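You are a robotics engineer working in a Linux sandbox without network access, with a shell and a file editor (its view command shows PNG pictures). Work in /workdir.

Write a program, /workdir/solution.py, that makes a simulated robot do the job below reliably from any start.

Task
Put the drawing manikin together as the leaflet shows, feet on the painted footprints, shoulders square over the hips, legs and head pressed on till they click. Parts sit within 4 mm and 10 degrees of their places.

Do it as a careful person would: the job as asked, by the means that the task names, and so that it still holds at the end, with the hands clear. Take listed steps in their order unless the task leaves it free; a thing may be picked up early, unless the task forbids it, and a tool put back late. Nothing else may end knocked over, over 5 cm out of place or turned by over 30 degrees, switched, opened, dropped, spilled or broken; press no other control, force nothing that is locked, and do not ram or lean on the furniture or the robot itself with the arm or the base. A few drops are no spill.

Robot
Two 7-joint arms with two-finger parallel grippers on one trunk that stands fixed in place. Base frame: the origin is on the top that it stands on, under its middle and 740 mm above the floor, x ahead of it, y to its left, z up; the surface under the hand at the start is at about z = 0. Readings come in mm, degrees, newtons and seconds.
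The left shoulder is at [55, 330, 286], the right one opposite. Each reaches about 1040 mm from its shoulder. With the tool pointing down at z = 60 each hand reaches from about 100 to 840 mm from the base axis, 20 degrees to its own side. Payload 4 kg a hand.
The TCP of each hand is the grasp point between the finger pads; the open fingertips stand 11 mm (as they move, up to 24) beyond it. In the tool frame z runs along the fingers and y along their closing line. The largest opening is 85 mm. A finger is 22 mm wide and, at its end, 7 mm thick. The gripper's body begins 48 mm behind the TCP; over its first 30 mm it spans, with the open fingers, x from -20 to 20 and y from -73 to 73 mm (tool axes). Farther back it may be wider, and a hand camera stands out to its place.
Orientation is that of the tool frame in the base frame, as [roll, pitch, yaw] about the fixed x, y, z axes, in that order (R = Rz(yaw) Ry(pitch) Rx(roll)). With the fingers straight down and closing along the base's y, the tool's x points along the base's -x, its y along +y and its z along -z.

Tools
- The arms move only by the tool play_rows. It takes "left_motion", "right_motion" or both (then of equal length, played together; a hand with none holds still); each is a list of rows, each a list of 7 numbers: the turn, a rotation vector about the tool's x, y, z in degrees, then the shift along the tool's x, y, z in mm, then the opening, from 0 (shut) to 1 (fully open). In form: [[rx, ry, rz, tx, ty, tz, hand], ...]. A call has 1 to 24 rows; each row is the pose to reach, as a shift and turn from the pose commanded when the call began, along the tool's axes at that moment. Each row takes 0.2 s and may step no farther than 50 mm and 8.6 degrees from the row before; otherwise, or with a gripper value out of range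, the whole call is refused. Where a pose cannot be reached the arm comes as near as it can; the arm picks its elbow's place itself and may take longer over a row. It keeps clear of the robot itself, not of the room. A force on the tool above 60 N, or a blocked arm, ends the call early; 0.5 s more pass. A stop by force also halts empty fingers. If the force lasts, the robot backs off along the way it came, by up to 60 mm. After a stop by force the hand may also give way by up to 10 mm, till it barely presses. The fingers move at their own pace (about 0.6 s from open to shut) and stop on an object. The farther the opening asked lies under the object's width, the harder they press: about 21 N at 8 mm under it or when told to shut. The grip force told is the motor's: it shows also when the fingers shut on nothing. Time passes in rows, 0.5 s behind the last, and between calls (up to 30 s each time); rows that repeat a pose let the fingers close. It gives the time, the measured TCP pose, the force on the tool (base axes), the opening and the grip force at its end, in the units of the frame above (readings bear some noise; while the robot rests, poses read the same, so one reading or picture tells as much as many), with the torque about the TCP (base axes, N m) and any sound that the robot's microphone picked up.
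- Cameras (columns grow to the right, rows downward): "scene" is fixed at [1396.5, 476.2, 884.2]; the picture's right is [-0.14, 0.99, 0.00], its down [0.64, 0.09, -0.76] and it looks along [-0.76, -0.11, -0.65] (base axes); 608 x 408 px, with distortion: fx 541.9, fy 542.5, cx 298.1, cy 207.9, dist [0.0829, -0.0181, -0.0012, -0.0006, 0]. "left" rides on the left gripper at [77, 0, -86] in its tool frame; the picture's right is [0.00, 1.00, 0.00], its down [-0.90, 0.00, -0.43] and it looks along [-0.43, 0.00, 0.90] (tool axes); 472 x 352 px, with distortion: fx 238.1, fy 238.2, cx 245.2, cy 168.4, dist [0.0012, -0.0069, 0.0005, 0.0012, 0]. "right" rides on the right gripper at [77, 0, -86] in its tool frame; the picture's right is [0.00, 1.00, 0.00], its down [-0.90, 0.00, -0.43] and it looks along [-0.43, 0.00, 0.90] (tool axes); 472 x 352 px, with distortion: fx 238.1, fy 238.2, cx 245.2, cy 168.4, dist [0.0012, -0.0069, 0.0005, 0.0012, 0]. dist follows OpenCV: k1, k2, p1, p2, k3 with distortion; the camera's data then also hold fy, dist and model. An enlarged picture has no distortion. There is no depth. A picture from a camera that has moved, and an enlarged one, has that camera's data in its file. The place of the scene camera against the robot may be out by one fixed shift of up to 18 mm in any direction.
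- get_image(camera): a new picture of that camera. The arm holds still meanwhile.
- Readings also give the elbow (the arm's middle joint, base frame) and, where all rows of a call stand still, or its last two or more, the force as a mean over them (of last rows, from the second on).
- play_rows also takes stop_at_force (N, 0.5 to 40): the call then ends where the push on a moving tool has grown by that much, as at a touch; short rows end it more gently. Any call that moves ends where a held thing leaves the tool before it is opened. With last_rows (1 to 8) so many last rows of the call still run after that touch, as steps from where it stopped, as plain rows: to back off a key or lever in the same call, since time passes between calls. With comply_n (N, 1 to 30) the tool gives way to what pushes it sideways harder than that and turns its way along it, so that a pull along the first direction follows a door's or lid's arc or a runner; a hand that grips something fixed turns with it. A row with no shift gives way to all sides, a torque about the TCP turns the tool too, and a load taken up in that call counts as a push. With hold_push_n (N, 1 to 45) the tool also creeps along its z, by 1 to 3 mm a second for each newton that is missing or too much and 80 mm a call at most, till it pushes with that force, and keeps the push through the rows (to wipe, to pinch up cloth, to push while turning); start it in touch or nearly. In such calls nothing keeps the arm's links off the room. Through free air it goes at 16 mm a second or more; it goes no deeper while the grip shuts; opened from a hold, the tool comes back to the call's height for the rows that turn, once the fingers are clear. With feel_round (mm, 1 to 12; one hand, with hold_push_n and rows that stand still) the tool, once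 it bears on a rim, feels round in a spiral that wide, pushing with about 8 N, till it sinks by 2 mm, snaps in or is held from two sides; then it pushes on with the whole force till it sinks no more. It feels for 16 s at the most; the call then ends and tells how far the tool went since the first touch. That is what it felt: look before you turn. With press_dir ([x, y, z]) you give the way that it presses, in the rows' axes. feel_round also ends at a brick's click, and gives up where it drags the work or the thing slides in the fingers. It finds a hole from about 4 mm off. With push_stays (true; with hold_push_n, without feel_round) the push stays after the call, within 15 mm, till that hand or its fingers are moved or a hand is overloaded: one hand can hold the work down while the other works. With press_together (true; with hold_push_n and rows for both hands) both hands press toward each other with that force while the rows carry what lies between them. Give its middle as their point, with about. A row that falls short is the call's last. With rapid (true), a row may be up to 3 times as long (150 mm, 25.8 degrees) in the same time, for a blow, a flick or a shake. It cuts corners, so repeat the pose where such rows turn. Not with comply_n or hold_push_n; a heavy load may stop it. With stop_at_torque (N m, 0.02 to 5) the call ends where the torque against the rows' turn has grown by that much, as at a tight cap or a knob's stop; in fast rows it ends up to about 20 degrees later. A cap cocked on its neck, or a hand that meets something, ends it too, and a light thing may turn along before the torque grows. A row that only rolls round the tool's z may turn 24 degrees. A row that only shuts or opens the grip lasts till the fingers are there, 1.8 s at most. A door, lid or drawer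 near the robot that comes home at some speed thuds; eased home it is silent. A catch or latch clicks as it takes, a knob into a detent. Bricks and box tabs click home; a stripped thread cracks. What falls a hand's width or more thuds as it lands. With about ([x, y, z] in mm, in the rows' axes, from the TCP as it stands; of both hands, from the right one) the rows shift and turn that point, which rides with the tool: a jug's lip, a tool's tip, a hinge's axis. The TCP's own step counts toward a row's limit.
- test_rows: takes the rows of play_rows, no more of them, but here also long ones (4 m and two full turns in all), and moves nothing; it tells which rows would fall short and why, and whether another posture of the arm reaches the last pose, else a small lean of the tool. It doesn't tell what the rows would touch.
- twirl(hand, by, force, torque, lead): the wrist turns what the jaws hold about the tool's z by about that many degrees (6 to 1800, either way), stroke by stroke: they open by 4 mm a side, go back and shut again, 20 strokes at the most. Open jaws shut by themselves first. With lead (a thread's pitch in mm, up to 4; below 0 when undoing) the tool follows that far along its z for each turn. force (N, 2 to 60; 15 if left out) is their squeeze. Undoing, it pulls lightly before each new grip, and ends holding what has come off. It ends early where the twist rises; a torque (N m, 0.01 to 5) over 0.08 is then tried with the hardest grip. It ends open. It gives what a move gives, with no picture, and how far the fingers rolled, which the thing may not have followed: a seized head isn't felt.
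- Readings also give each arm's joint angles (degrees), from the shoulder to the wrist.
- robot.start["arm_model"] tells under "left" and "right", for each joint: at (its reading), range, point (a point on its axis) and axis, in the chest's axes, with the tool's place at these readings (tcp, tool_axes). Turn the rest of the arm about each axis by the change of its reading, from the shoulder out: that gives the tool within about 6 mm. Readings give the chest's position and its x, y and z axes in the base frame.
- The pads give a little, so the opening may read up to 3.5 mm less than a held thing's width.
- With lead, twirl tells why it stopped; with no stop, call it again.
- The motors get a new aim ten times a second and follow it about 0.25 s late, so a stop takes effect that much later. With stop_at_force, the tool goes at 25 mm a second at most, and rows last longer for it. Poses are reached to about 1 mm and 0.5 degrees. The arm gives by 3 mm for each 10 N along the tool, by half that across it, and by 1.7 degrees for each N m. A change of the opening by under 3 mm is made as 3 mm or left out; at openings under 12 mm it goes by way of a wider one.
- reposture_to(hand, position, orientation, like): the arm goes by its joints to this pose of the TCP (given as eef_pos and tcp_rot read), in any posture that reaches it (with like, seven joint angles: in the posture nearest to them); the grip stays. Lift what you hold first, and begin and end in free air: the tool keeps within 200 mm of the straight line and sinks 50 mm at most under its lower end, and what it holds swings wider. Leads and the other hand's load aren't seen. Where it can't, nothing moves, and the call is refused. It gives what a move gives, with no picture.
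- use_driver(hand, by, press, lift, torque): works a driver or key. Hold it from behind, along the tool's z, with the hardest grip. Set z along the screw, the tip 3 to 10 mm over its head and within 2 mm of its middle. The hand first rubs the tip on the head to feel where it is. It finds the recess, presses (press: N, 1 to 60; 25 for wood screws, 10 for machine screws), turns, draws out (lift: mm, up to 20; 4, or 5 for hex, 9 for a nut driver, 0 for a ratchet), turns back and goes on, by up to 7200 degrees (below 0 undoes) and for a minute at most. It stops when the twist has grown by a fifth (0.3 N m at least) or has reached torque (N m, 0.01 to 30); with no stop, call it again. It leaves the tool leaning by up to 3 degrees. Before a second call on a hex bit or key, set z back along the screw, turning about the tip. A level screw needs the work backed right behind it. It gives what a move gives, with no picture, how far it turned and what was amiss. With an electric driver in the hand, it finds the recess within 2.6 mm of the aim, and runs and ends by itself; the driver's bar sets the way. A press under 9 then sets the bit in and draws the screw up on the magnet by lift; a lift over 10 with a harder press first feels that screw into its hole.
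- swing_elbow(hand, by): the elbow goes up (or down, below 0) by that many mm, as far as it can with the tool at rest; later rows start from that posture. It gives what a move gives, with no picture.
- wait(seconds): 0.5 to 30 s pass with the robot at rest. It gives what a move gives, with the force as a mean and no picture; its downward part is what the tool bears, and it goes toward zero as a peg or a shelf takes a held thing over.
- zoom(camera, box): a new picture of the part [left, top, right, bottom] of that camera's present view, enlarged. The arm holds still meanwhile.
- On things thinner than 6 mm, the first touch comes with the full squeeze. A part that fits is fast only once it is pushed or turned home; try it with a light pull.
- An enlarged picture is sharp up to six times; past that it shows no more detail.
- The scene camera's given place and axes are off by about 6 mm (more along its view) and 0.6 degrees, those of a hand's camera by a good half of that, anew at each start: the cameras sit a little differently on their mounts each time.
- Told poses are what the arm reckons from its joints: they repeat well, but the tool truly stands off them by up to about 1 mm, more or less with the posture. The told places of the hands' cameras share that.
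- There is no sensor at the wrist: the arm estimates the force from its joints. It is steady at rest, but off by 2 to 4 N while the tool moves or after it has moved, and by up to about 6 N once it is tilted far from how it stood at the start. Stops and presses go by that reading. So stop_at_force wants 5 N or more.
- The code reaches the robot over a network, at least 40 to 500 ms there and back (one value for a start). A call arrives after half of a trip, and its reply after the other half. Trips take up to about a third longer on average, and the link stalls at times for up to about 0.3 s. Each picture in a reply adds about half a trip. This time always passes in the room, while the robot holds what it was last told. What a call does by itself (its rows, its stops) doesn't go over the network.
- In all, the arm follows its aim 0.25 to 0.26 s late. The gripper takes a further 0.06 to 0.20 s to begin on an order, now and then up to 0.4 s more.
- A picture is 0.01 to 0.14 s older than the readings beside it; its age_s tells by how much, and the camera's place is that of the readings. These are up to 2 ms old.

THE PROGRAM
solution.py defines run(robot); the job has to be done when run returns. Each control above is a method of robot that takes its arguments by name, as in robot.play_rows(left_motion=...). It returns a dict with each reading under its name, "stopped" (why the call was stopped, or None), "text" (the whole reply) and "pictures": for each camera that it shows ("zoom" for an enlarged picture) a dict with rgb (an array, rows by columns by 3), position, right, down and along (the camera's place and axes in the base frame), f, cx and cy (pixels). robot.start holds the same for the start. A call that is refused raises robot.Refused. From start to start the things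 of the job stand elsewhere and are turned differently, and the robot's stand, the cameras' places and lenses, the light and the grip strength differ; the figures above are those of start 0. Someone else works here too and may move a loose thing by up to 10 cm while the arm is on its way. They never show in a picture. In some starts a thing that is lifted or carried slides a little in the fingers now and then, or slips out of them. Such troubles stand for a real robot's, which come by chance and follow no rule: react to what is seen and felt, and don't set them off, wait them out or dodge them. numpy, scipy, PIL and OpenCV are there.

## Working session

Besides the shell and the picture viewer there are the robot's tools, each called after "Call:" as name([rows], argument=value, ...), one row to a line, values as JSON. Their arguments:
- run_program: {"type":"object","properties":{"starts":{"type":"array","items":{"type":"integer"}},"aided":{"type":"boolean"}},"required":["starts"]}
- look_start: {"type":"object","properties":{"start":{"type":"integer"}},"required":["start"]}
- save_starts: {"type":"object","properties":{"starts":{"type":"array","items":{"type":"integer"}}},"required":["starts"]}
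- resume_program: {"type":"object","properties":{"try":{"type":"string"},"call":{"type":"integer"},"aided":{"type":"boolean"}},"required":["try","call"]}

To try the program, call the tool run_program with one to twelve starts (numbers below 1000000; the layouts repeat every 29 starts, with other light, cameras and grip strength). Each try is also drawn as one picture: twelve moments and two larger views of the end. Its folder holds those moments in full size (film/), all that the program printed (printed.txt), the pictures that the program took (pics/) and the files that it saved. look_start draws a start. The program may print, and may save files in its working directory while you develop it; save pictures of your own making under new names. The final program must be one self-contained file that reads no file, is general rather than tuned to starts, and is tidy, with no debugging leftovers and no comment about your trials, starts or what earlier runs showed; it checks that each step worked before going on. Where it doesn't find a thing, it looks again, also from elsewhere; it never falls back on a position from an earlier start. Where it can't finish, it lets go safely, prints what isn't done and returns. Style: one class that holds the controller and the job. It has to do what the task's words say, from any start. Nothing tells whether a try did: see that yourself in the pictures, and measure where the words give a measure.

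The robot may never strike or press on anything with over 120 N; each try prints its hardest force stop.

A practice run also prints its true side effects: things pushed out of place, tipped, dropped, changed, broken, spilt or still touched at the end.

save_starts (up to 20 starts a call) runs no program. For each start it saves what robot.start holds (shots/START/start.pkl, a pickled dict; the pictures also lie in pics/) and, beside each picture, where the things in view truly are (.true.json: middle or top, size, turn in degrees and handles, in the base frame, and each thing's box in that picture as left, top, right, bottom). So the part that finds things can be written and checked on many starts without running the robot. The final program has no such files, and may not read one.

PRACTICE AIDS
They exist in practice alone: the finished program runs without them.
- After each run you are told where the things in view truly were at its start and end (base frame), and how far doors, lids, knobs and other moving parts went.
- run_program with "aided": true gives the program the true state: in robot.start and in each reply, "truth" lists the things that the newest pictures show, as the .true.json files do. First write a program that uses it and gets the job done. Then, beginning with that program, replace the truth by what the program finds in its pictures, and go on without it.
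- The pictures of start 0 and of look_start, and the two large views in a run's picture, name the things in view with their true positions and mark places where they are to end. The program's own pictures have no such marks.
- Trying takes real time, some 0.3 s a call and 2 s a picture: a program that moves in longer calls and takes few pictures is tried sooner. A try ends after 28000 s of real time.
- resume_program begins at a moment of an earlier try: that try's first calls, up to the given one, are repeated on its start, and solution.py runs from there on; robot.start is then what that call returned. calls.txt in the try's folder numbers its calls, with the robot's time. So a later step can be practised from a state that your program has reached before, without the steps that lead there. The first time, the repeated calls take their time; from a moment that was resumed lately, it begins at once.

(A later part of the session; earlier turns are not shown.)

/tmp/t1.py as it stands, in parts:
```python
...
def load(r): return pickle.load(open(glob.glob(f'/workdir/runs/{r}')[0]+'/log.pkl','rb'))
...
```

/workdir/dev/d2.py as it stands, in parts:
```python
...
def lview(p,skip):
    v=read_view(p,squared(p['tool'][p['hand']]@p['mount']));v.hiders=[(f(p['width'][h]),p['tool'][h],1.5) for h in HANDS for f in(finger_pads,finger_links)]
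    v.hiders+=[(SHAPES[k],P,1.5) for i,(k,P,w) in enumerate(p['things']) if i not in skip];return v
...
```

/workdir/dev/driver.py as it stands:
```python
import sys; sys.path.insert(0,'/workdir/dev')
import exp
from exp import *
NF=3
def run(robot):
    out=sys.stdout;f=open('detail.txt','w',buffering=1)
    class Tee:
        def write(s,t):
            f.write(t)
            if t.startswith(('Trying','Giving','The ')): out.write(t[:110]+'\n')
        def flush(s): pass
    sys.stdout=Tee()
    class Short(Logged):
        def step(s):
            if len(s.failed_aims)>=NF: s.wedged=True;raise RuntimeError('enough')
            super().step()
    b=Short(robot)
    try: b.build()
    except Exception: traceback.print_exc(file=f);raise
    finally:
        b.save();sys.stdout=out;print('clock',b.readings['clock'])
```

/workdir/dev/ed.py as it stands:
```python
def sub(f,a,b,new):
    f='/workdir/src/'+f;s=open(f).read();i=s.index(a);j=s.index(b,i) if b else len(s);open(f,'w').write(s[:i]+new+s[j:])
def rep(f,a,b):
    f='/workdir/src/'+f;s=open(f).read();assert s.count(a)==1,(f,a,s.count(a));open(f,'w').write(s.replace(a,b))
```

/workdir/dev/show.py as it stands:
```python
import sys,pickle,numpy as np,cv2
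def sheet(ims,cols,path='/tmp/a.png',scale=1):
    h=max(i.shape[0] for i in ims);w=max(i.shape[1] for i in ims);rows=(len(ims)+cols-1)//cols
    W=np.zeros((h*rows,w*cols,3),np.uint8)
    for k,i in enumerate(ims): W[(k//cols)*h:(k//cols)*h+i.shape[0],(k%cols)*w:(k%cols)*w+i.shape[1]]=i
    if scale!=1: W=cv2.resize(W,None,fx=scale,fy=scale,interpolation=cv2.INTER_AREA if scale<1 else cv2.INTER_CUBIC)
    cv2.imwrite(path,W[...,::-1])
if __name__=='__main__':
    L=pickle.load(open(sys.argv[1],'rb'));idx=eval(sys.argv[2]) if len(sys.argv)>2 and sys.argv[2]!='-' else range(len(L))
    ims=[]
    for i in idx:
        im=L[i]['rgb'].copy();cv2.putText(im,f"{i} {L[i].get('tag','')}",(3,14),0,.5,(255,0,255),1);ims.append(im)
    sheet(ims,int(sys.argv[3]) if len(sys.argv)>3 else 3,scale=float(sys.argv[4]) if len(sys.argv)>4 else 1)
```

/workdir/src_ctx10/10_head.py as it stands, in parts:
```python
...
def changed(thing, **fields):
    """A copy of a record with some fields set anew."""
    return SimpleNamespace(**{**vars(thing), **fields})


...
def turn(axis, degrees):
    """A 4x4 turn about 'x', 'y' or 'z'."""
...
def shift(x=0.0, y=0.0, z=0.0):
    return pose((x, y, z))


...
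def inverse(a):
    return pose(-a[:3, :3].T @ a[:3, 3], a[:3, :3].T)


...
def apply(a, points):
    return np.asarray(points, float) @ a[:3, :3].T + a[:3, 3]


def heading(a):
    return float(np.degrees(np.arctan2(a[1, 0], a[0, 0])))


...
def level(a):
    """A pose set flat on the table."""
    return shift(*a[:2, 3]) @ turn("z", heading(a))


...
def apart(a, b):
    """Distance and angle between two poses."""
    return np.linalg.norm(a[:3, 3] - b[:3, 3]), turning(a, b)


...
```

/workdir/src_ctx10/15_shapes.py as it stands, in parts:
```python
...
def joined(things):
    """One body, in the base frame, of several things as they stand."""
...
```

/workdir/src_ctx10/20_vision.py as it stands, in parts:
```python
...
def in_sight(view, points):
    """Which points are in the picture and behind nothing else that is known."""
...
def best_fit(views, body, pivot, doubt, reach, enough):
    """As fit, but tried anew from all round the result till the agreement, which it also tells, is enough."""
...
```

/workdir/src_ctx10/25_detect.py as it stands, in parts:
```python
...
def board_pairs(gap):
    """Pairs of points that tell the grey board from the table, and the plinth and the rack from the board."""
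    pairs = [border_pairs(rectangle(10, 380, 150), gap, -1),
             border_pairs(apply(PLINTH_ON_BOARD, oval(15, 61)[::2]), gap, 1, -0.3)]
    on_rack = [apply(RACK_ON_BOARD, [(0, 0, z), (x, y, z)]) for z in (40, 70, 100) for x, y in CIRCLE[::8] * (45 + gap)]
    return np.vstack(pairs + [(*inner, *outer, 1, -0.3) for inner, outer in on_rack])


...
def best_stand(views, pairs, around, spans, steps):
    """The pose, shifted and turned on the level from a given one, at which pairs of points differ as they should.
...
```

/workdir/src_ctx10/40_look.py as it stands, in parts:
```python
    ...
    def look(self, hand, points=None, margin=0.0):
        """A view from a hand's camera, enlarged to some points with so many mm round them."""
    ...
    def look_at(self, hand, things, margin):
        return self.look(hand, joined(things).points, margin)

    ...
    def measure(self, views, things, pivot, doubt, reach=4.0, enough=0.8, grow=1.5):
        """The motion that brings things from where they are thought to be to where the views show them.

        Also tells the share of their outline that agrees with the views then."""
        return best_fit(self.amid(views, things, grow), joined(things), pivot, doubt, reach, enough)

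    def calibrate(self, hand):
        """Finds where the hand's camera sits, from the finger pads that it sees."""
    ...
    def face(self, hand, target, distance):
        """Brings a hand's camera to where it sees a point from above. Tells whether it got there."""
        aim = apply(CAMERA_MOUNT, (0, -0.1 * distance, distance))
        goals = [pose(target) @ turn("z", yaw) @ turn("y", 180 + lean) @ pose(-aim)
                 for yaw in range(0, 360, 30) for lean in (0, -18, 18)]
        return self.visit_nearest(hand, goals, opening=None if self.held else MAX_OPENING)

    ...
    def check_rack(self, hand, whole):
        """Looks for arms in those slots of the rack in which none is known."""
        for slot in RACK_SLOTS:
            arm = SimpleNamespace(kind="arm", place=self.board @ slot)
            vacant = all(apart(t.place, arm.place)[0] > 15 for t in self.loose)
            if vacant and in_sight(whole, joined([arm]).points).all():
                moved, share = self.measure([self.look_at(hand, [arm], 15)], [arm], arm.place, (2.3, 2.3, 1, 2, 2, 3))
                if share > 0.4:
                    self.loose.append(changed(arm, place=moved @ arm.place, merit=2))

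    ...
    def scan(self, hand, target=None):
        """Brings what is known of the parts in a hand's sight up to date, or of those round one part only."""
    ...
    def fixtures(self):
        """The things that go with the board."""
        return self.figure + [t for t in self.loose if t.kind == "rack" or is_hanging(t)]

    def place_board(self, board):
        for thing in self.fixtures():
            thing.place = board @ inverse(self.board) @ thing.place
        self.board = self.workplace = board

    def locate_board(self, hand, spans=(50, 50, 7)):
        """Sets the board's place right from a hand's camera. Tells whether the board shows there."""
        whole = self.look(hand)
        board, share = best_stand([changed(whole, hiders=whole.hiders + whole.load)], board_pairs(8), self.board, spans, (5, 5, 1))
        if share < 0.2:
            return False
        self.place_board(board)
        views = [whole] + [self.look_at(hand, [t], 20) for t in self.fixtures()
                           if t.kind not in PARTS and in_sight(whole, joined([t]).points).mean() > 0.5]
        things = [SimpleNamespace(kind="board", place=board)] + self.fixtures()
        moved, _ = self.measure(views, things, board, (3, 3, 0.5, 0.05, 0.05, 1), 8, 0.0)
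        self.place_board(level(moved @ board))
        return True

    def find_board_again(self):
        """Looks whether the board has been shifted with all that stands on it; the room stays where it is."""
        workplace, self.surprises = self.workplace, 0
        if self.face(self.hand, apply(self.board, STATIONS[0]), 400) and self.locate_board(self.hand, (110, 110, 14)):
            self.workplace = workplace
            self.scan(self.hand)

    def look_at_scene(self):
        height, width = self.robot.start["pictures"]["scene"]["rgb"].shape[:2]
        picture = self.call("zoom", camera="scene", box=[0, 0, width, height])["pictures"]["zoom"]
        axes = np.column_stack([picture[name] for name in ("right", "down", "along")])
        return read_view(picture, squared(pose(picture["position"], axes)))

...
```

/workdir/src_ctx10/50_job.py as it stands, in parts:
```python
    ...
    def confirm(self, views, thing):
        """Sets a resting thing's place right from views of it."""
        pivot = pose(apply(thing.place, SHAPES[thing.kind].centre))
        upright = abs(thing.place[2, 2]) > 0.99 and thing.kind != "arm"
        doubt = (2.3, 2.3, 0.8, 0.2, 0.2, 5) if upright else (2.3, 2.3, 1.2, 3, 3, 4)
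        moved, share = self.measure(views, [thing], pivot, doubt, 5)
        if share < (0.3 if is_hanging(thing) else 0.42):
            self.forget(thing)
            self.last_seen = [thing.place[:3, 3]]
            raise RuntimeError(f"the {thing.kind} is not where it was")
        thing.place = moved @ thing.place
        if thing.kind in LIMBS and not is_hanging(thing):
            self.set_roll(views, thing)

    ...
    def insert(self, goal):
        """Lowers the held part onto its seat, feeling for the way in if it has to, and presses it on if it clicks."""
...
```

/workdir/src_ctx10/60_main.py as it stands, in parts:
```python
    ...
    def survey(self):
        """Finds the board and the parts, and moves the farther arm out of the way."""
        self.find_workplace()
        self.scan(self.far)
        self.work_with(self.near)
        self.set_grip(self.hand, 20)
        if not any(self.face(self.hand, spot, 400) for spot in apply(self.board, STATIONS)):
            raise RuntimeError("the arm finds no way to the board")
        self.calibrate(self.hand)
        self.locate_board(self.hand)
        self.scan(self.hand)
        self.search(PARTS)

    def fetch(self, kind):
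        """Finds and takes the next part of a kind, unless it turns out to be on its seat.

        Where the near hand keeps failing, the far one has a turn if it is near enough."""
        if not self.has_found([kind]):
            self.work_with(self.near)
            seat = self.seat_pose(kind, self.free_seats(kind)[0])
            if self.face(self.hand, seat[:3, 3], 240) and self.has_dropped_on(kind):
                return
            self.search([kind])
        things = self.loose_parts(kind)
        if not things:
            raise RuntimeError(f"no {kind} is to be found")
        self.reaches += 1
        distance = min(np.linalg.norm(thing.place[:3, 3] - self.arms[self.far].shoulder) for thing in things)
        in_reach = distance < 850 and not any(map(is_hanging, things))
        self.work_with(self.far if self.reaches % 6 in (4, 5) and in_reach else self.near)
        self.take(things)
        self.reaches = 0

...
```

View /tmp/a.png

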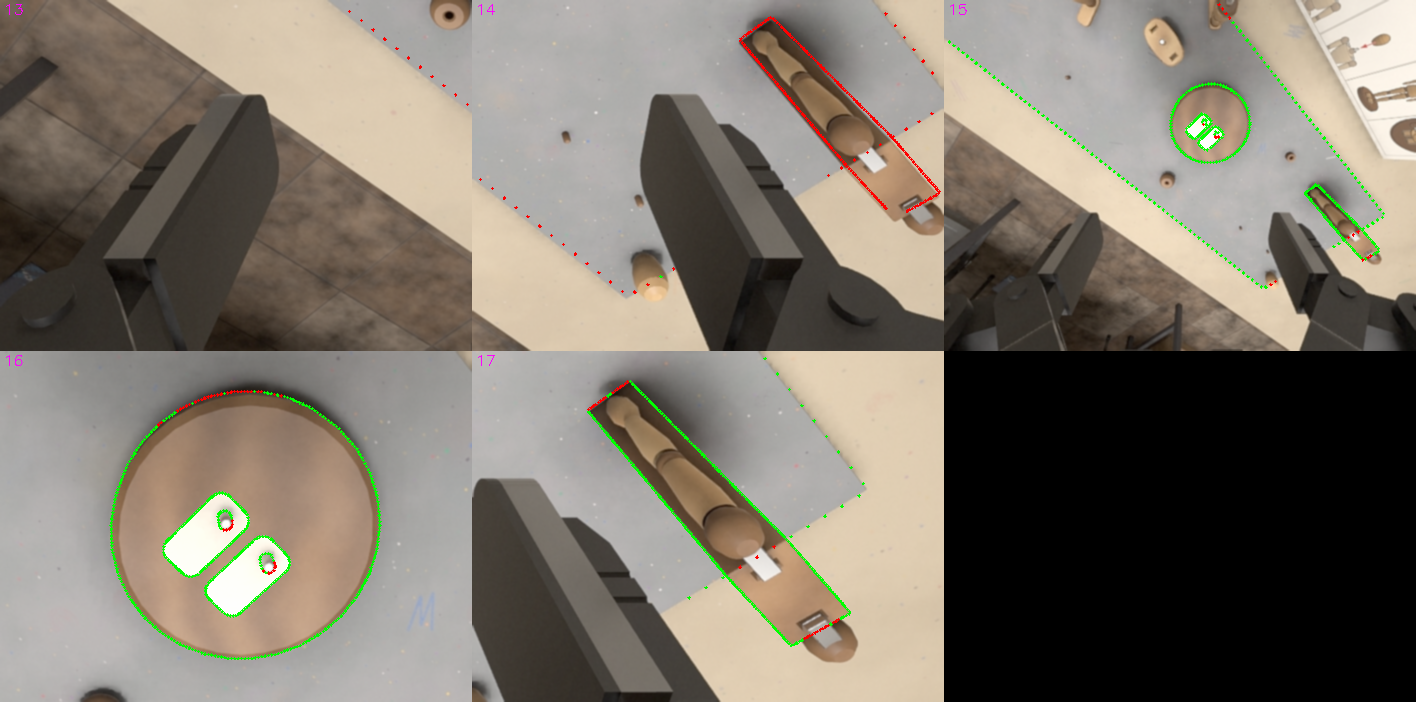

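```bash
cd /workdir; grep -h "fit locate_board" runs/*/detail.txt | awk '{print $NF}' | sort -n | tr '\n' ' '; ls runs/*/log.pkl | wc -l; cat > /tmp/t22.py <<'E'
import sys;sys.path.insert(0,'/workdir/dev')
from d2 import *
TR=[shift(450,327)@turn('z',45),shift(450,-327)@turn('z',135),shift(380,-257)@turn('z',135)]
def things(B): return [SimpleNamespace(kind='board',place=B),SimpleNamespace(kind='plinth',place=B@PLINTH_ON_BOARD),SimpleNamespace(kind='rack',place=B@RACK_ON_BOARD)]+[SimpleNamespace(kind='arm',place=B@s) for s in RACK_SLOTS]
def f(views,B,doubt,reach,enough):
    m,s=best_fit(views,joined(things(B)),B,doubt,reach,enough);return level(m@B),s
rng=np.random.default_rng(0)
for r in sorted(glob.glob('/workdir/runs/*/log.pkl')):
    try: L=pickle.load(open(r,'rb'))
    except Exception: continue
    for i,p in enumerate(L):
        if p['tag']!='locate_board' or 'mount' not in p: continue
        views=[lview(p,range(99))];j=i+1
        while j<len(L) and L[j]['tag']=='look_at' and j<i+3: views.append(lview(L[j],range(99)));j+=1
        T=min(TR,key=lambda t:apart(t,L[j-1]['board'])[0]);out=[]
        def err(B): d=inverse(T)@B;return f'{np.linalg.norm((B@RACK_ON_BOARD-T@RACK_ON_BOARD)[:2,3]):.1f}/{heading(d):.1f}'
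        for n in range(3):
            B=T@shift(*rng.uniform(-9,9,2))@turn('z',rng.uniform(-1.5,1.5))
            B1,s1=f(views,B,(3,3,.5,.05,.05,1),8,0)
            B2,_=f(views[:1],B,(8,8,.1,.05,.05,2),16,0);B2,s2=f(views,B2,(3,3,.5,.05,.05,1),5,.7)
            out.append(f'{err(B1)} {s1:.2f} -> {err(B2)} {s2:.2f}')
        print(r.split('/')[-2],p['hand'][0],len(views),' | '.join(out),flush=True)
E
cd dev; OMP_NUM_THREADS=1 python3 /tmp/t22.py
```

```text
0.08 0.14 0.14 0.16 0.44 0.56 0.67 0.7 0.72 0.75 0.75 0.78 0.81 0.82 0.83 0.84 0.89 0.91 0.92 0.94 0.94 0.95 0.95 0.95 0.96 42
016_start145 r 2 1.5/-0.1 0.81 -> 1.4/-0.1 0.80 | 9.9/0.7 0.12 -> 1.4/-0.1 0.80 | 1.4/-0.1 0.81 -> 1.4/-0.1 0.80
016_start153 l 3 2.5/-0.1 0.72 -> 1.8/0.0 0.78 | 1.9/0.2 0.59 -> 1.8/0.0 0.78 | 7.5/0.4 0.05 -> 1.8/0.0 0.78
016_start153 r 2 2.7/0.2 0.86 -> 2.7/0.3 0.85 | 2.7/0.3 0.85 -> 2.7/0.3 0.85 | 2.8/0.3 0.84 -> 2.7/0.3 0.85
016_start155 l 3 4.0/-0.2 0.14 -> 1.2/0.0 0.51 | 7.4/-1.8 0.06 -> 1.2/0.0 0.51 | 2.4/-0.1 0.36 -> 1.2/0.0 0.51
016_start155 r 2 1.7/-0.5 0.95 -> 2.0/-0.5 0.95 | 2.0/-0.5 0.95 -> 2.0/-0.5 0.95 | 1.9/-0.5 0.95 -> 2.0/-0.5 0.95
016_start158 l 3 1.3/-0.2 0.78 -> 1.2/-0.2 0.78 | 13.4/1.5 0.09 -> 1.2/-0.2 0.79 | 1.2/-0.2 0.78 -> 1.2/-0.2 0.78
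016_start158 r 2 1.8/0.3 0.97 -> 1.9/0.3 0.96 | 1.4/0.2 0.96 -> 1.9/0.3 0.96 | 1.5/0.2 0.96 -> 1.9/0.3 0.96
016_start161 l 3 2.9/-0.0 0.71 -> 3.0/0.0 0.70 | 2.9/-0.0 0.71 -> 3.0/0.0 0.70 | 9.8/1.6 0.05 -> 3.0/0.0 0.70
016_start161 r 2 2.6/-0.3 0.94 -> 2.7/-0.3 0.94 | 2.6/-0.3 0.93 -> 2.7/-0.3 0.94 | 2.6/-0.3 0.92 -> 2.7/-0.3 0.94
016_start165 l 3 2.1/0.3 0.83 -> 2.1/0.3 0.82 | 2.1/0.3 0.83 -> 2.1/0.3 0.82 | 7.2/0.8 0.05 -> 2.1/0.3 0.82
016_start165 r 2 6.3/-1.1 0.07 -> 1.5/-0.0 0.56 | 8.7/0.9 0.06 -> 1.5/-0.0 0.56 | 5.4/0.6 0.23 -> 1.5/-0.0 0.56
025_start175 l 3 0.7/-0.6 0.84 -> 0.6/-0.6 0.82 | 0.7/-0.6 0.84 -> 0.6/-0.6 0.82 | 0.6/-0.6 0.82 -> 0.6/-0.6 0.82
025_start175 r 2 0.3/-0.0 0.92 -> 0.4/-0.0 0.93 | 0.5/-0.1 0.92 -> 0.4/-0.0 0.93 | 0.8/0.2 0.92 -> 0.4/-0.0 0.93
025_start176 r 2 4.0/-1.2 0.05 -> 2.0/-0.1 0.86 | 1.9/-0.0 0.86 -> 2.1/-0.1 0.86 | 2.2/-0.1 0.86 -> 2.1/-0.1 0.86
025_start176 l 3 9.5/-1.3 0.15 -> 3.5/0.0 0.62 | 3.5/0.0 0.63 -> 3.5/0.0 0.62 | 3.5/0.0 0.62 -> 3.5/0.0 0.62
025_start182 l 3 1.1/-0.3 0.72 -> 1.1/-0.3 0.72 | 4.5/0.2 0.09 -> 1.1/-0.3 0.72 | 1.1/-0.3 0.72 -> 1.1/-0.3 0.72
025_start182 r 2 0.3/-0.0 0.95 -> 0.1/0.1 0.95 | 0.3/0.1 0.95 -> 0.1/0.1 0.95 | 0.5/-0.0 0.95 -> 0.1/0.1 0.95
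025_start184 l 3 0.9/-0.1 0.76 -> 0.9/-0.1 0.75 | 1.0/-0.1 0.77 -> 0.9/-0.1 0.75 | 0.9/-0.1 0.75 -> 0.9/-0.1 0.75
025_start184 r 2 6.9/0.6 0.29 -> 4.4/-0.5 0.92 | 4.3/-0.5 0.92 -> 4.4/-0.5 0.92 | 4.9/-0.5 0.17 -> 4.4/-0.5 0.92
025_start185 l 3 11.1/-1.1 0.05 -> 2.0/-0.2 0.75 | 6.8/0.6 0.09 -> 2.0/-0.2 0.75 | 13.2/0.9 0.06 -> 2.0/-0.2 0.75
025_start185 r 2 1.4/0.3 0.93 -> 1.6/0.4 0.94 | 1.5/0.4 0.94 -> 1.6/0.4 0.94 | 1.6/0.4 0.94 -> 1.6/0.4 0.94
025_start186 l 2 1.9/0.8 0.14 -> 1.1/-0.5 0.68 | 0.9/-0.2 0.45 -> 1.1/-0.5 0.68 | 0.8/1.7 0.21 -> 1.1/-0.5 0.68
025_start186 r 2 6.0/0.1 0.09 -> 2.3/0.2 0.88 | 2.3/0.1 0.88 -> 2.3/0.2 0.88 | 2.4/0.2 0.88 -> 2.3/0.2 0.88
031_start174 r 2 4.4/0.2 0.12 -> 3.4/0.2 0.92 | 3.2/0.2 0.94 -> 3.4/0.2 0.92 | 3.4/0.2 0.90 -> 3.4/0.2 0.92
031_start174 l 3 0.1/0.0 0.68 -> 0.1/0.0 0.67 | 0.1/0.0 0.68 -> 0.1/0.0 0.67 | 6.6/1.0 0.05 -> 0.1/0.0 0.67
900_fake8 l 3 0.9/-0.0 0.93 -> 0.9/-0.0 0.93 | 0.9/-0.0 0.93 -> 0.9/-0.0 0.93 | 0.9/-0.0 0.93 -> 0.9/-0.0 0.93
900_fake8 r 2 1.5/-0.2 0.96 -> 1.5/-0.1 0.96 | 1.4/-0.1 0.96 -> 1.5/-0.1 0.96 | 1.4/-0.1 0.96 -> 1.5/-0.1 0.96
```

```bash
cd /workdir/dev; python3 - <<'E'
from ed import *
f='../src/40_look.py'
sub(f,'    def locate_board(self','    def find_board_again','''    def fit_board(self, views, doubt, reach, enough):
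        """Lays the board and what goes with it on the edges in some views. Tells how well they agree."""
        things = [SimpleNamespace(kind="board", place=self.board)] + self.fixtures()
        moved, share = self.measure(views, things, self.board, doubt, reach, enough)
        self.place_board(level(moved @ self.board))
        return share

    def locate_board(self, hand, spans=(50, 50, 7)):
        """Sets the board's place right from a hand's camera. Tells whether the board shows there."""
        whole, before = self.look(hand), self.board
        board, share = best_stand([changed(whole, hiders=whole.hiders + whole.load)], board_pairs(8), before, spans, (5, 5, 1))
        if share > 0.2:
            self.place_board(board)
            self.fit_board([whole], (8, 8, 0.1, 0.05, 0.05, 2), 16, 0.0)
            views = [whole] + [self.look_at(hand, [t], 20) for t in self.fixtures()
                               if t.kind not in PARTS and in_sight(whole, joined([t]).points).mean() > 0.5]
            if self.fit_board(views, (3, 3, 0.5, 0.05, 0.05, 1), 5, 0.7) > 0.25:
                return True
        self.place_board(before)
        return False

''')
rep(f,"arm.place, (2.3, 2.3, 1, 2, 2, 3))","arm.place, (3, 3, 1, 2, 2, 3), enough=0.5)")
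f='../src/50_job.py'
rep(f,"""        doubt = (2.3, 2.3, 0.8, 0.2, 0.2, 5) if upright else (2.3, 2.3, 1.2, 3, 3, 4)
""","""        doubt = (2.3, 2.3, 0.8, 0.2, 0.2, 5) if upright else (3, 3, 1.2, 3, 3, 4)
""")
f='../src/60_main.py'
rep(f,"""        if not any(self.face(self.hand, spot, 400) for spot in apply(self.board, STATIONS)):
            raise RuntimeError("the arm finds no way to the board")
        self.calibrate(self.hand)
        self.locate_board(self.hand)
        self.scan(self.hand)
""","""        for spot in apply(self.board, STATIONS):
            if self.face(self.hand, spot, 400):
                self.calibrate(self.hand)
                if self.locate_board(self.hand):
                    break
        else:
            raise RuntimeError("the nearer hand gets no view of the board")
        self.scan(self.hand)
""")
rep(f,"""        if not things:
            raise RuntimeError(f"no {kind} is to be found")""","""        if not things:
            self.surprises += 1
            raise RuntimeError(f"no {kind} is to be found")""")
E
cat ed.py; cat ../src/30_motion.py
```

```text
def sub(f,a,b,new):
    f='/workdir/src/'+f;s=open(f).read();i=s.index(a);j=s.index(b,i) if b else len(s);open(f,'w').write(s[:i]+new+s[j:])
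def rep(f,a,b):
    f='/workdir/src/'+f;s=open(f).read();assert s.count(a)==1,(f,a,s.count(a));open(f,'w').write(s.replace(a,b))


# ---------------------------------------------------------------- the controller and the job

class ManikinBuilder:
    """Finds the parts, takes them one by one and seats them. A step that fails raises RuntimeError."""

    def __init__(self, robot):
        self.robot = robot
        self.readings = dict(robot.start)
        chest = pose(robot.start["chest position"], np.array(robot.start["chest axes"]).T)
        self.arms = {hand: read_arm(robot.start["arm_model"][hand], chest, self.joints(hand)) for hand in HANDS}
        self.opening = {hand: MAX_OPENING for hand in HANDS}
        self.mount = {hand: CAMERA_MOUNT for hand in HANDS}
        self.mount_share = {hand: 0.35 for hand in HANDS}
        self.grey = {hand: np.zeros(2) for hand in HANDS}
        self.near = self.far = self.hand = None
        self.board = self.workplace = np.eye(4)
        self.figure = [SimpleNamespace(kind="plinth", place=PLINTH_ON_BOARD, seat=np.eye(4))]
        self.loose = [SimpleNamespace(kind="rack", place=RACK_ON_BOARD)]
        self.loose += [SimpleNamespace(kind="arm", place=slot, merit=2) for slot in RACK_SLOTS]
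        self.held = self.unchecked = None
        self.overviews = []
        self.last_seen = []
        self.aim, self.failed_aims = np.eye(4), []
        self.clicks = self.reaches = self.surprises = 0
        self.random = np.random.default_rng(0)
        self.shunned = {hand: [] for hand in HANDS}
        self.cut_off = []
        self.wedged = False

    # ------------------------------------------------------------ readings

    def call(self, name, **arguments):
        """Calls the robot, and keeps track of its readings and of the part that it holds."""
        reply = getattr(self.robot, name)(**arguments)
        self.readings.update(reply)
        self.clicks += any("heard" in line and "snap" in line for line in reply.get("text", "").splitlines())
        if self.held is not None:
            self.held.place = self.tool(self.held.hand) @ self.held.hold
        return reply

    def tool(self, hand):
        axes = Rotation.from_euler("xyz", self.readings[hand + "_tcp_rot"], degrees=True).as_matrix()
        return pose(self.readings[hand + "_eef_pos"], axes)

    def joints(self, hand):
        return np.array(self.readings[hand + "_joint angles"], float)

    def width(self, hand):
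        return float(self.readings[hand + "_grip_width"])

    def check_grip(self):
        """Gives up the held part if the fingers have lost it."""
        if self.held is not None and self.width(self.held.hand) < 5:
            lost, self.held = self.held, None
            self.last_seen = [lost.place[:3, 3]]
            raise RuntimeError(f"the {lost.kind} has left the fingers")

    # ------------------------------------------------------------ clearance

    def robot_blocks(self, hand):
        """The trunk and the other arm."""
        other = HANDS[1 - HANDS.index(hand)]
        points, _, tools = forward(self.arms[other], self.joints(other)[None])
        blocks = [rod((0, 0, -50), (0, 0, 80), 65), rod((0, 0, 0), (0, 0, 1000), 38)]
        chain = [points[0, 1] * (1, 1, 0), points[0, 1], points[0, 3], points[0, 5], apply(tools[0], (0, 0, -140))]
        blocks += [rod(a - 55 * unit(b - a), b + 55 * unit(b - a), 70) for a, b in zip(chain, chain[1:])]
        return blocks + [block(tools[0] @ shift(22, 0, -80), (92, 80, 105), 40)]

    def obstacles(self, hand, but=None):
        """All that a hand has to keep clear of."""
        blocks = self.robot_blocks(hand) + room_blocks(self.workplace) + [block(self.board @ shift(z=5), (380, 150, 5))]
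        for thing in self.loose + self.figure:
            if thing.kind == "leaflet":
                blocks.append(block(thing.place @ LEAFLET_LEAN @ shift(0, 12, 150), (222, 20, 162)))
            elif thing is not but:
                blocks += body_blocks(SHAPES[thing.kind], thing.place)
        return blocks

    def moving_spheres(self, hand, opening=None):
        """Spheres that cover the hand, as it is and as it is to open, and what it holds."""
        spheres = [hand_spheres(self.width(hand))]
        if opening is not None:
            spheres.append(hand_spheres(opening))
        if self.held is not None and self.held.hand == hand:
            spheres.append(body_spheres(SHAPES[self.held.kind], self.held.hold))
        return np.vstack(spheres)

    def room(self, hand, joints, blocks, spheres):
        """For each posture, its gap to each obstacle and, last, a measure of the room that the arm leaves itself."""
        arm = self.arms[hand]
        points, axes, tools = forward(arm, joints)
        on_hand, (on_links, radii) = carry(tools, spheres[:, :3]), link_spheres(points, axes)
        found = np.minimum(gaps(on_hand, spheres[:, 3], blocks), gaps(on_links, radii + LINK_MARGIN, blocks))
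        own = [(segment_distance(on_hand, arm.shoulder, end) - spheres[:, 3]).min(1) - 55
               for end in (points[:, 3], points[:, 1] * (1, 1, 0))]
        own += [2 * np.abs(joints - posture).max(1) - 12 for posture in self.shunned[hand]]
        return np.column_stack([found, np.minimum(np.min(own + [5 * (limit_room(arm, joints) - 3)], 0), 60)])

    def path_room(self, hand, joints, path, blocks, spheres):
        """The room (steps, n, obstacles) along a path of rows from each posture, and the postures at its end."""
        traced, reached = [joints], np.ones(len(joints), bool)
        for goal in path:
            joints, miss = approach(self.arms[hand], joints, goal, 2)
            traced.append(joints)
            reached &= miss < 2.5
        if len(joints) == 1:
            traced = [a + (b - a) * s for a, b in zip(traced, traced[1:]) for s in (0, 0.25, 0.5, 0.75)] + traced[-1:]
        room = self.room(hand, np.vstack(traced), blocks, spheres).reshape(len(traced), len(joints), len(blocks) + 1)
        room[:, ~reached] = -1e3
        return room, joints

    def path_test(self, hand, stops, blocks, spheres, then=None):
        """A function that tells, for postures at the first of some poses, whether rows lead through the rest."""
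        path = [p for a, b in zip(stops, stops[1:]) for p in between(a, b, step=30)]

        def passable(joints, slack=0.0):
            room, ends = self.path_room(hand, joints, path, blocks, spheres)
            fit = (room[:, :, :-1].min((0, 2)) > -0.5 - slack) & (room[:, :, -1].min(0) > 5 - 2 * slack)
            return fit & then(ends, slack) if then and fit.any() else fit
        return passable

    @staticmethod
    def roomy(room, tight_start=True, tight_end=True):
        """Whether paths keep a margin, which may dwindle only toward an end that is tight anyway."""
        wanted = np.full(room.shape, 8.0)
        if tight_start:
            wanted = np.minimum(wanted, np.maximum(np.maximum.accumulate(room) - 4, np.clip(room[0] - 1.5, -45, 1)))
        if tight_end:
            wanted = np.minimum(wanted, np.maximum(np.maximum.accumulate(room[::-1])[::-1] - 4, 1))
        return (room >= wanted).all((0, 2))

    # ------------------------------------------------------------ planning

    def lifted(self, hand, tool, height):
        """The tool pose raised to a height and drawn to where the arm reaches it."""
        result = tool.copy()
        result[2, 3] = max(tool[2, 3], height)
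        way = result[:3, 3] - WRIST_TO_TCP * result[:3, 2] - self.arms[hand].shoulder
        out = np.linalg.norm(way[:2])
        farthest = np.sqrt(max(700.0 ** 2 - way[2] ** 2, 1.0))
        if height > tool[2, 3] and out > farthest:
            result[:2, 3] -= way[:2] * (1 - farthest / out)
        return result

    def safe_height(self, spheres, *tools):
        """The tool's height at which it passes over any loose part, wherever that may have been put."""
        kinds = self.missing()[self.held is not None:]
        top = max([SHAPES[kind].points[:, 2].max() for kind in kinds] + [40])
        return top + 22 + max((spheres[:, 3] - spheres[:, :3] @ tool[2, :3]).max() for tool in tools)

    def crossings(self, hand, goal, spheres):
        """Pairs of poses over the tool and over a goal, from the lowest safe height up."""
        start = self.tool(hand)
        lowest = min(start[2, 3], goal[2, 3])
        if np.linalg.norm(goal[:2, 3] - start[:2, 3]) > 110:
            lowest = max(lowest, self.safe_height(spheres, start, goal))
        heights = [lowest] + [h for h in (130, 190, 250, 310, 370, 440) if h > lowest + 20]
        return [(self.lifted(hand, start, h), self.lifted(hand, goal, h)) for h in heights]

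    def plan_rows(self, hand, goal, then, blocks, spheres):
        """A way to a pose by rows alone, or None."""
        start, now = self.tool(hand), self.joints(hand)[None]
        for long_way in (False, True):
            for a, b in self.crossings(hand, goal, spheres):
                path = between(start, a, step=35) + between(a, b, long_way) + between(b, goal, step=35)
                room, end = self.path_room(hand, now, path, blocks, spheres)
                if self.roomy(room)[0] and then(end, 3)[0]:
                    return path, [], []
        return None

    def ramps(self, hand, goals, then, blocks, spheres):
        """The postures to which rows lead up from the tool, and those from which they lead down to any of some goals.

        Each comes with these rows and a drawback. The present posture and those at the goals need no rows."""
        start, now, arm = self.tool(hand), self.joints(hand), self.arms[hand]
        rises, sinks = [SimpleNamespace(joints=now, rows=[start], drawback=TIGHT)], []
        for a, _ in self.crossings(hand, goals[0], spheres):
            rows = between(start, a, step=35)
            room, top = self.path_room(hand, now[None], rows, blocks, spheres)
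            if self.roomy(room)[0] and hand_gap(a[None], spheres + (0, 0, 0, SWING), blocks)[0] >= 4:
                rises.append(SimpleNamespace(joints=top[0], rows=rows, drawback=len(rows)))
        for rank, goal in enumerate(goals):
            for b, drawback in [(goal, TIGHT)] + [(b, 0) for _, b in self.crossings(hand, goal, spheres)]:
                options, rows = postures(arm, b), between(b, goal, step=35)
                if len(options) and hand_gap(b[None], spheres + (0, 0, 0, SWING), blocks)[0] >= 2:
                    room, end = self.path_room(hand, options, rows, blocks, spheres)
                    fit = self.roomy(room, tight_start=False) & then(goal)(end)
                    drawbacks = drawback + 12 * rank + len(rows) + 2 * (60 - room[0].min(1)) + np.abs(options[:, 4])
                    sinks += [SimpleNamespace(joints=q, rows=rows, drawback=d) for q, d in zip(options[fit], drawbacks[fit])]
        return rises, sinks

    def can_sweep(self, hand, a, b, blocks, spheres):
        """Whether the joints can turn evenly from one posture to another, the tool near its straight line."""
        places = forward(self.arms[hand], np.linspace(a, b, 12))[2][:, :3, 3]
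        straight = np.linspace(places[0], places[-1], len(places))
        if np.linalg.norm(places - straight, axis=1).max() > 150 or places[:, 2].min() < straight[:, 2].min() - 30:
            return False
        count = max(np.abs(b - a).max() / 3, np.linalg.norm(np.diff(places, axis=0), axis=1).max() * 0.7)
        return self.roomy(self.room(hand, np.linspace(a, b, int(count) + 3), blocks, spheres)[:, None])[0]

    def wriggle(self, hand, joints, blocks, spheres):
        """Small steps of the tool that lead from a posture to more room, each with the posture that it leaves."""
        arm, height = self.arms[hand], self.safe_height(spheres, turn("x", 180))
        joints, tools = joints[None, None], forward(arm, joints[None])[2][None]
        floors, steps = np.minimum(self.room(hand, joints[0], blocks, spheres) - 1.5, 8), np.zeros((1, 6))
        for size in np.geomspace(2, 14, 30).clip(0, 10):
            i = self.random.integers(len(steps), size=90)
            steps = 1.3 * unit(steps[i]) + self.random.normal(0, 0.5, (90, 6))
            goals = tools[i, -1] @ motions(unit(steps) * size * (1.6, 1.6, 1.6, 0.35, 0.35, 0.7))
            reached, miss = approach(arm, joints[i, -1], goals, 2)
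            room = self.room(hand, reached, blocks, spheres)
            lack = np.maximum(36 - room, 0) ** 2 / 20
            lack = lack.sum(1) + np.maximum(height - goals[:, 2, 3], 0) / 4 + tilt(goals) / 2
            best = [j for j in lack.argsort() if miss[j] < 1 and (room[j] >= floors[i[j]]).all()][:9]
            if not best:
                break
            joints, tools = (np.hstack([old[i], new[:, None]])[best] for old, new in ((joints, reached), (tools, goals)))
            floors, steps = np.maximum(floors[i], np.minimum(room - 4, 8))[best], steps[best]
        return list(tools[0]), joints[0]

    def winding_ramps(self, hand, ramps, blocks, spheres):
        """Ramps that wind out of the tight postures among some others; their rows lead outward."""
        found, starts = [], []
        for ramp in ramps:
            if ramp.drawback >= TIGHT and len(starts) < 4 and all(np.abs(ramp.joints - q).max() > 30 for q in starts):
                starts.append(ramp.joints)
                rows, joints = self.wriggle(hand, ramp.joints, blocks, spheres)
                free = self.room(hand, joints, blocks, spheres + (0, 0, 0, SWING)).min(1) > 2
                found += [SimpleNamespace(joints=joints[i], rows=rows[:i + 1], drawback=ramp.drawback - TIGHT / 2 + 2 * i)
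                          for i in np.flatnonzero(free)[::-4]]
        return found

    def roadmap(self, hand, rises, sinks, blocks, spheres, density):
        """Postures, those of the rises and sinks first, and pairs of them that are near each other, with costs.

        density: how many postures are tried for every 20 degrees of the first joint."""
        arm, ends = self.arms[hand], np.array([ramp.joints for ramp in rises + sinks])
        outermost = [max(ramps, key=lambda ramp: len(ramp.rows)).joints for ramps in (rises, sinks)]
        wide = np.vstack([swung(np.array(outermost)), hanging_postures(arm, self.random)])
        wide = wide[rough_gap(arm, wide, blocks) > 0]
        wide = np.vstack([wide[wide[:, 0] // 20 == i][:density] for i in range(-9, 9)])
        wide = wide[self.room(hand, wide, blocks, spheres).min(1) >= 9]
        nodes = np.vstack([ends, wide])
        weighted = nodes * JOINT_SWEEPS
        nearest = len(ends) + KDTree(weighted[len(ends):]).query(weighted, 30)[1]
        pairs = np.column_stack([np.arange(nearest.size) // 30, nearest.ravel()])
        pairs = np.unique(np.vstack([pairs, pairs[:, ::-1]]), axis=0)
        pairs = pairs[(pairs[:, 1] >= len(rises)) & ((pairs[:, 0] < len(rises)) | (pairs[:, 0] >= len(ends)))]
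        clear = np.minimum(rough_gap(arm, nodes, blocks)[pairs].min(1) - 1, 0)
        pairs = pairs[rough_gap(arm, nodes[pairs].mean(1), blocks) > clear]
        low = forward(arm, nodes)[2][:, 2, 3] < self.safe_height(spheres, turn("x", 180))
        costs = 15 + np.linalg.norm(weighted[pairs[:, 0]] - weighted[pairs[:, 1]], axis=1) + 60 * low[pairs[:, 1]]
        return nodes, pairs, costs

    def find_detour(self, hand, rises, sinks, blocks, spheres, density):
        """A way from one of some rises through the roadmap to one of some sinks, or None."""
        nodes, pairs, costs = self.roadmap(hand, rises, sinks, blocks, spheres, density)
        origin, sound = len(nodes), set()
        pairs = np.vstack([pairs, [(origin, i) for i in range(len(rises))]])
        costs = np.r_[costs, [rise.drawback for rise in rises]]
        for _ in range(1000):
            graph = csr_matrix((costs, pairs.T), shape=(origin + 1,) * 2)
            total, before = dijkstra(graph, indices=origin, return_predecessors=True)
            total = total[len(rises):][:len(sinks)] + [sink.drawback for sink in sinks]
            if total.min() > 1e6:
                break
            route = [len(rises) + total.argmin()]
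            while route[0] >= len(rises):
                route.insert(0, before[route[0]])
            for i, j in set(zip(route, route[1:])) - sound:
                if self.can_sweep(hand, nodes[i], nodes[j], blocks, spheres):
                    sound.add((i, j))
                else:
                    costs[(pairs[:, 0] == i) & (pairs[:, 1] == j)] = 2e6
            if sound.issuperset(zip(route, route[1:])):
                return rises[route[0]].rows, self.straighten(hand, nodes[route], blocks, spheres), sinks[total.argmin()].rows
        return None

    def straighten(self, hand, route, blocks, spheres):
        """A route of postures without needless stops or wrist turns; its start is left out."""
        even = route.copy()
        even[:, 6] = np.linspace(route[0, 6], route[-1, 6], len(route))
        if all(self.can_sweep(hand, a, b, blocks, spheres) for a, b in zip(even, even[1:])):
            route = even
        kept = [0]
        while kept[-1] < len(route) - 1:
            kept.append(next(j for j in range(len(route) - 1, kept[-1], -1) if j == kept[-1] + 1
                             or self.can_sweep(hand, route[kept[-1]], route[j], blocks, spheres)))
        return list(route[kept[1:]])

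    def plan_travel(self, hand, goals, then, spheres):
        """A way to one of some poses, as rows, postures and rows again, that leaves the arm fit for what follows.

        then(goal)(joints) tells for postures at a goal whether the next moves can be made from them."""
        blocks, feasible = self.obstacles(hand), []
        for goal in goals:
            ends = postures(self.arms[hand], goal) if len(feasible) < 7 else []
            if len(ends) and (then(goal)(ends) & (self.room(hand, ends, blocks, spheres).min(1) > 1)).any():
                feasible.append(goal)
                way = self.plan_rows(hand, goal, then(goal), blocks, spheres)
                if way is not None:
                    return way
        rises, sinks = self.ramps(hand, feasible[:4], then, blocks, spheres) if feasible else ([], [])
        if not sinks:
            return None
        wide = spheres + (0, 0, 0, SWING)
        pairs = [(rise.drawback + sink.drawback + np.abs(rise.joints - sink.joints).max(), rise, sink)
                 for rise in rises for sink in sinks]
        for _, rise, sink in sorted(pairs, key=lambda pair: pair[0])[:30]:
            if self.can_sweep(hand, rise.joints, sink.joints, blocks, wide):
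                return rise.rows, [sink.joints], sink.rows
        sinks.sort(key=lambda sink: sink.drawback)
        for density in (220, 700):
            rises += self.winding_ramps(hand, rises, blocks, spheres)
            sinks += [changed(ramp, rows=ramp.rows[::-1]) for ramp in self.winding_ramps(hand, sinks, blocks, spheres)]
            way = self.find_detour(hand, rises, sinks, blocks, wide, density)
            if way is not None:
                return way
        self.cut_off += [sink.joints[:3:2] for sink in sinks]
        return None

    # ------------------------------------------------------------ motion

    def play(self, hand, path, opening=None, **options):
        """Plays tool poses as rows, with the fingers going to an opening in mm. Returns the last reply."""
        if opening is not None:
            self.opening[hand] = opening
        grip = float(np.clip(self.opening[hand] / MAX_OPENING, 0, 1))
        start = self.tool(hand)
        size = int(np.ceil(len(path) / np.ceil(len(path) / 24)))
        for first in range(0, len(path), size):
            steps = [inverse(start) @ goal for goal in path[first:first + size]]
            rows = [[*Rotation.from_matrix(s[:3, :3]).as_rotvec(degrees=True).tolist(), *s[:3, 3].tolist(), grip]
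                    for s in steps]
            reply = self.call("play_rows", **{hand + "_motion": rows}, **options)
            self.check_grip()
            start = start @ steps[-1]
            if reply["stopped"] or apart(self.tool(hand), start)[0] > 15:
                break
        return reply

    def line(self, hand, goal, step=45.0, opening=None, **options):
        return self.play(hand, between(self.tool(hand), goal, step=step), opening, **options)

    def set_grip(self, hand, opening):
        return self.play(hand, [self.tool(hand)], opening)

    def follow(self, hand, path, opening=None):
        """Plays a path, if it moves at all, and lets the arm settle. Tells whether the tool is at its end."""
        start = self.tool(hand)
        path = [p for p, q in zip(path, [start] + path) if max(apart(p, q)) > 0.3]
        if not path and opening in (None, self.opening[hand]):
            return True
        path = path or [start]
        if self.play(hand, path + path[-1:], opening)["stopped"]:
            self.shunned[hand].append(self.joints(hand))
            reached = np.argmin([sum(apart(self.tool(hand), p)) for p in path])
            self.wedged = bool(self.line(hand, ([start] * 2 + path)[reached], step=10)["stopped"])
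            return False
        distance, angle = apart(self.tool(hand), path[-1])
        return distance < 4 and angle < 2

    def turn_joints(self, hand, joints):
        """Sends the arm to a posture. Tells whether it was stopped on the way."""
        goal = forward(self.arms[hand], joints[None])[2][0]
        try:
            reply = self.call("reposture_to", hand=hand, position=goal[:3, 3].tolist(), orientation=angles(goal),
                              like=joints.tolist())
        except self.robot.Refused:
            return False
        self.check_grip()
        return bool(reply["stopped"])

    def reposture(self, hand, joints):
        """Changes the arm's posture, in stages so short that it picks no way of its own. Tells whether it got there."""
        stages = int(np.abs(joints - self.joints(hand)).max() / 50) + 1
        for stage in np.linspace(self.joints(hand), joints, stages + 1)[1:]:
            start = self.joints(hand)
            if self.turn_joints(hand, stage):
                self.shunned[hand].append(self.joints(hand))
                self.wedged = self.turn_joints(hand, start)
                return False
            if np.abs(self.joints(hand) - stage).max() > 9:
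                self.shunned[hand].append(stage)
                return False
        return True

    def visit(self, hand, goals, then=None, opening=None):
        """Takes the tool round everything known to one of some poses, the first ones by preference.

        Tells whether it got there; then(goal) gives the test that the posture there has to pass.
        The fingers go to an opening: before the move if it is narrower, else after it."""
        then = then or (lambda goal: lambda joints, slack=0: np.ones(len(joints), bool))
        narrow = None
        if opening is not None:
            narrow, room = min(opening, self.opening[hand]), hand_gap(np.array(goals), hand_spheres(opening), self.obstacles(hand))
            goals = [goal for goal, gap in zip(goals, room) if gap > 1]
        for _ in range(4):
            way = None if self.wedged else self.plan_travel(hand, goals, then, self.moving_spheres(hand, narrow))
            if way is None:
                return False
            first, route, last = way
            goal = (first + last)[-1]
            if (self.follow(hand, first, narrow) and all(self.reposture(hand, joints) for joints in route)
                    and self.follow(hand, last) and max(apart(self.tool(hand), goal)) < 4
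                    and then(goal)(self.joints(hand)[None], 5)[0]):
                return self.follow(hand, [], opening)
        return False

    def visit_nearest(self, hand, goals, then=None, opening=None):
        """As visit, with the poses that are nearest and least slanted first."""
        goals = sorted(goals, key=lambda goal: np.dot(apart(self.tool(hand), goal), (1, 3)) + 3 * tilt(goal))
        return self.visit(hand, goals, then, opening)

    def work_with(self, hand):
        """Makes a hand the working one, after the other has moved out of its way."""
        if hand != self.hand:
            out, side = 580 if self.hand == self.near else 400, self.arms[self.hand].shoulder[1]
            rests = [shift(out, side + y, 330) @ turn("z", yaw) @ turn("x", 180)
                     for y in (0, -50, 50) for yaw in (90, 180, 270)]
            self.visit_nearest(self.hand, rests)
            self.hand, self.cut_off = hand, []

    def stand_off(self, hand, near, points, then, opening=None):
        """Goes beside and above a pose, for a first look at some points that lie there."""
        blocks, spheres = self.obstacles(hand), self.moving_spheres(hand, opening)
        height = max(self.safe_height(spheres, near), near[2, 3] + 15)
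        side = np.copysign(45, (self.arms[hand].shoulder - near[:3, 3]) @ near[:3, 1])
        bases = [near @ shift(z=(height - near[2, 3]) / near[2, 2])] if 10 < tilt(near) < 63 else []
        goals = [self.lifted(hand, base @ shift(x, y), height)
                 for x in (0, -45) for base in bases + [near] for y in (side, -side, 0)] + [near]
        goals = [goal for goal in goals if in_sight(self.preview(hand, goal), points).mean() > 0.35] or goals
        if not self.visit(hand, goals, lambda goal: self.path_test(hand, [goal, near], blocks, spheres, then), opening):
            raise RuntimeError("the arm finds no way there")
```

```bash
cd /workdir/dev; python3 - <<'E'
from ed import *
sub('40_look.py',"        if self.face(self.hand, apply(self.board, STATIONS[0]), 400) and","    def look_at_scene",'''        found = self.face(self.hand, apply(self.board, STATIONS[0]), 400) and self.locate_board(self.hand, (110, 110, 14))
        self.workplace = workplace
        if found:
            self.scan(self.hand)

''')
E
sed -i 's/^NF=3/NF=8/' driver.py; cp driver.py ../solution.py
```

```text
(no output)
```

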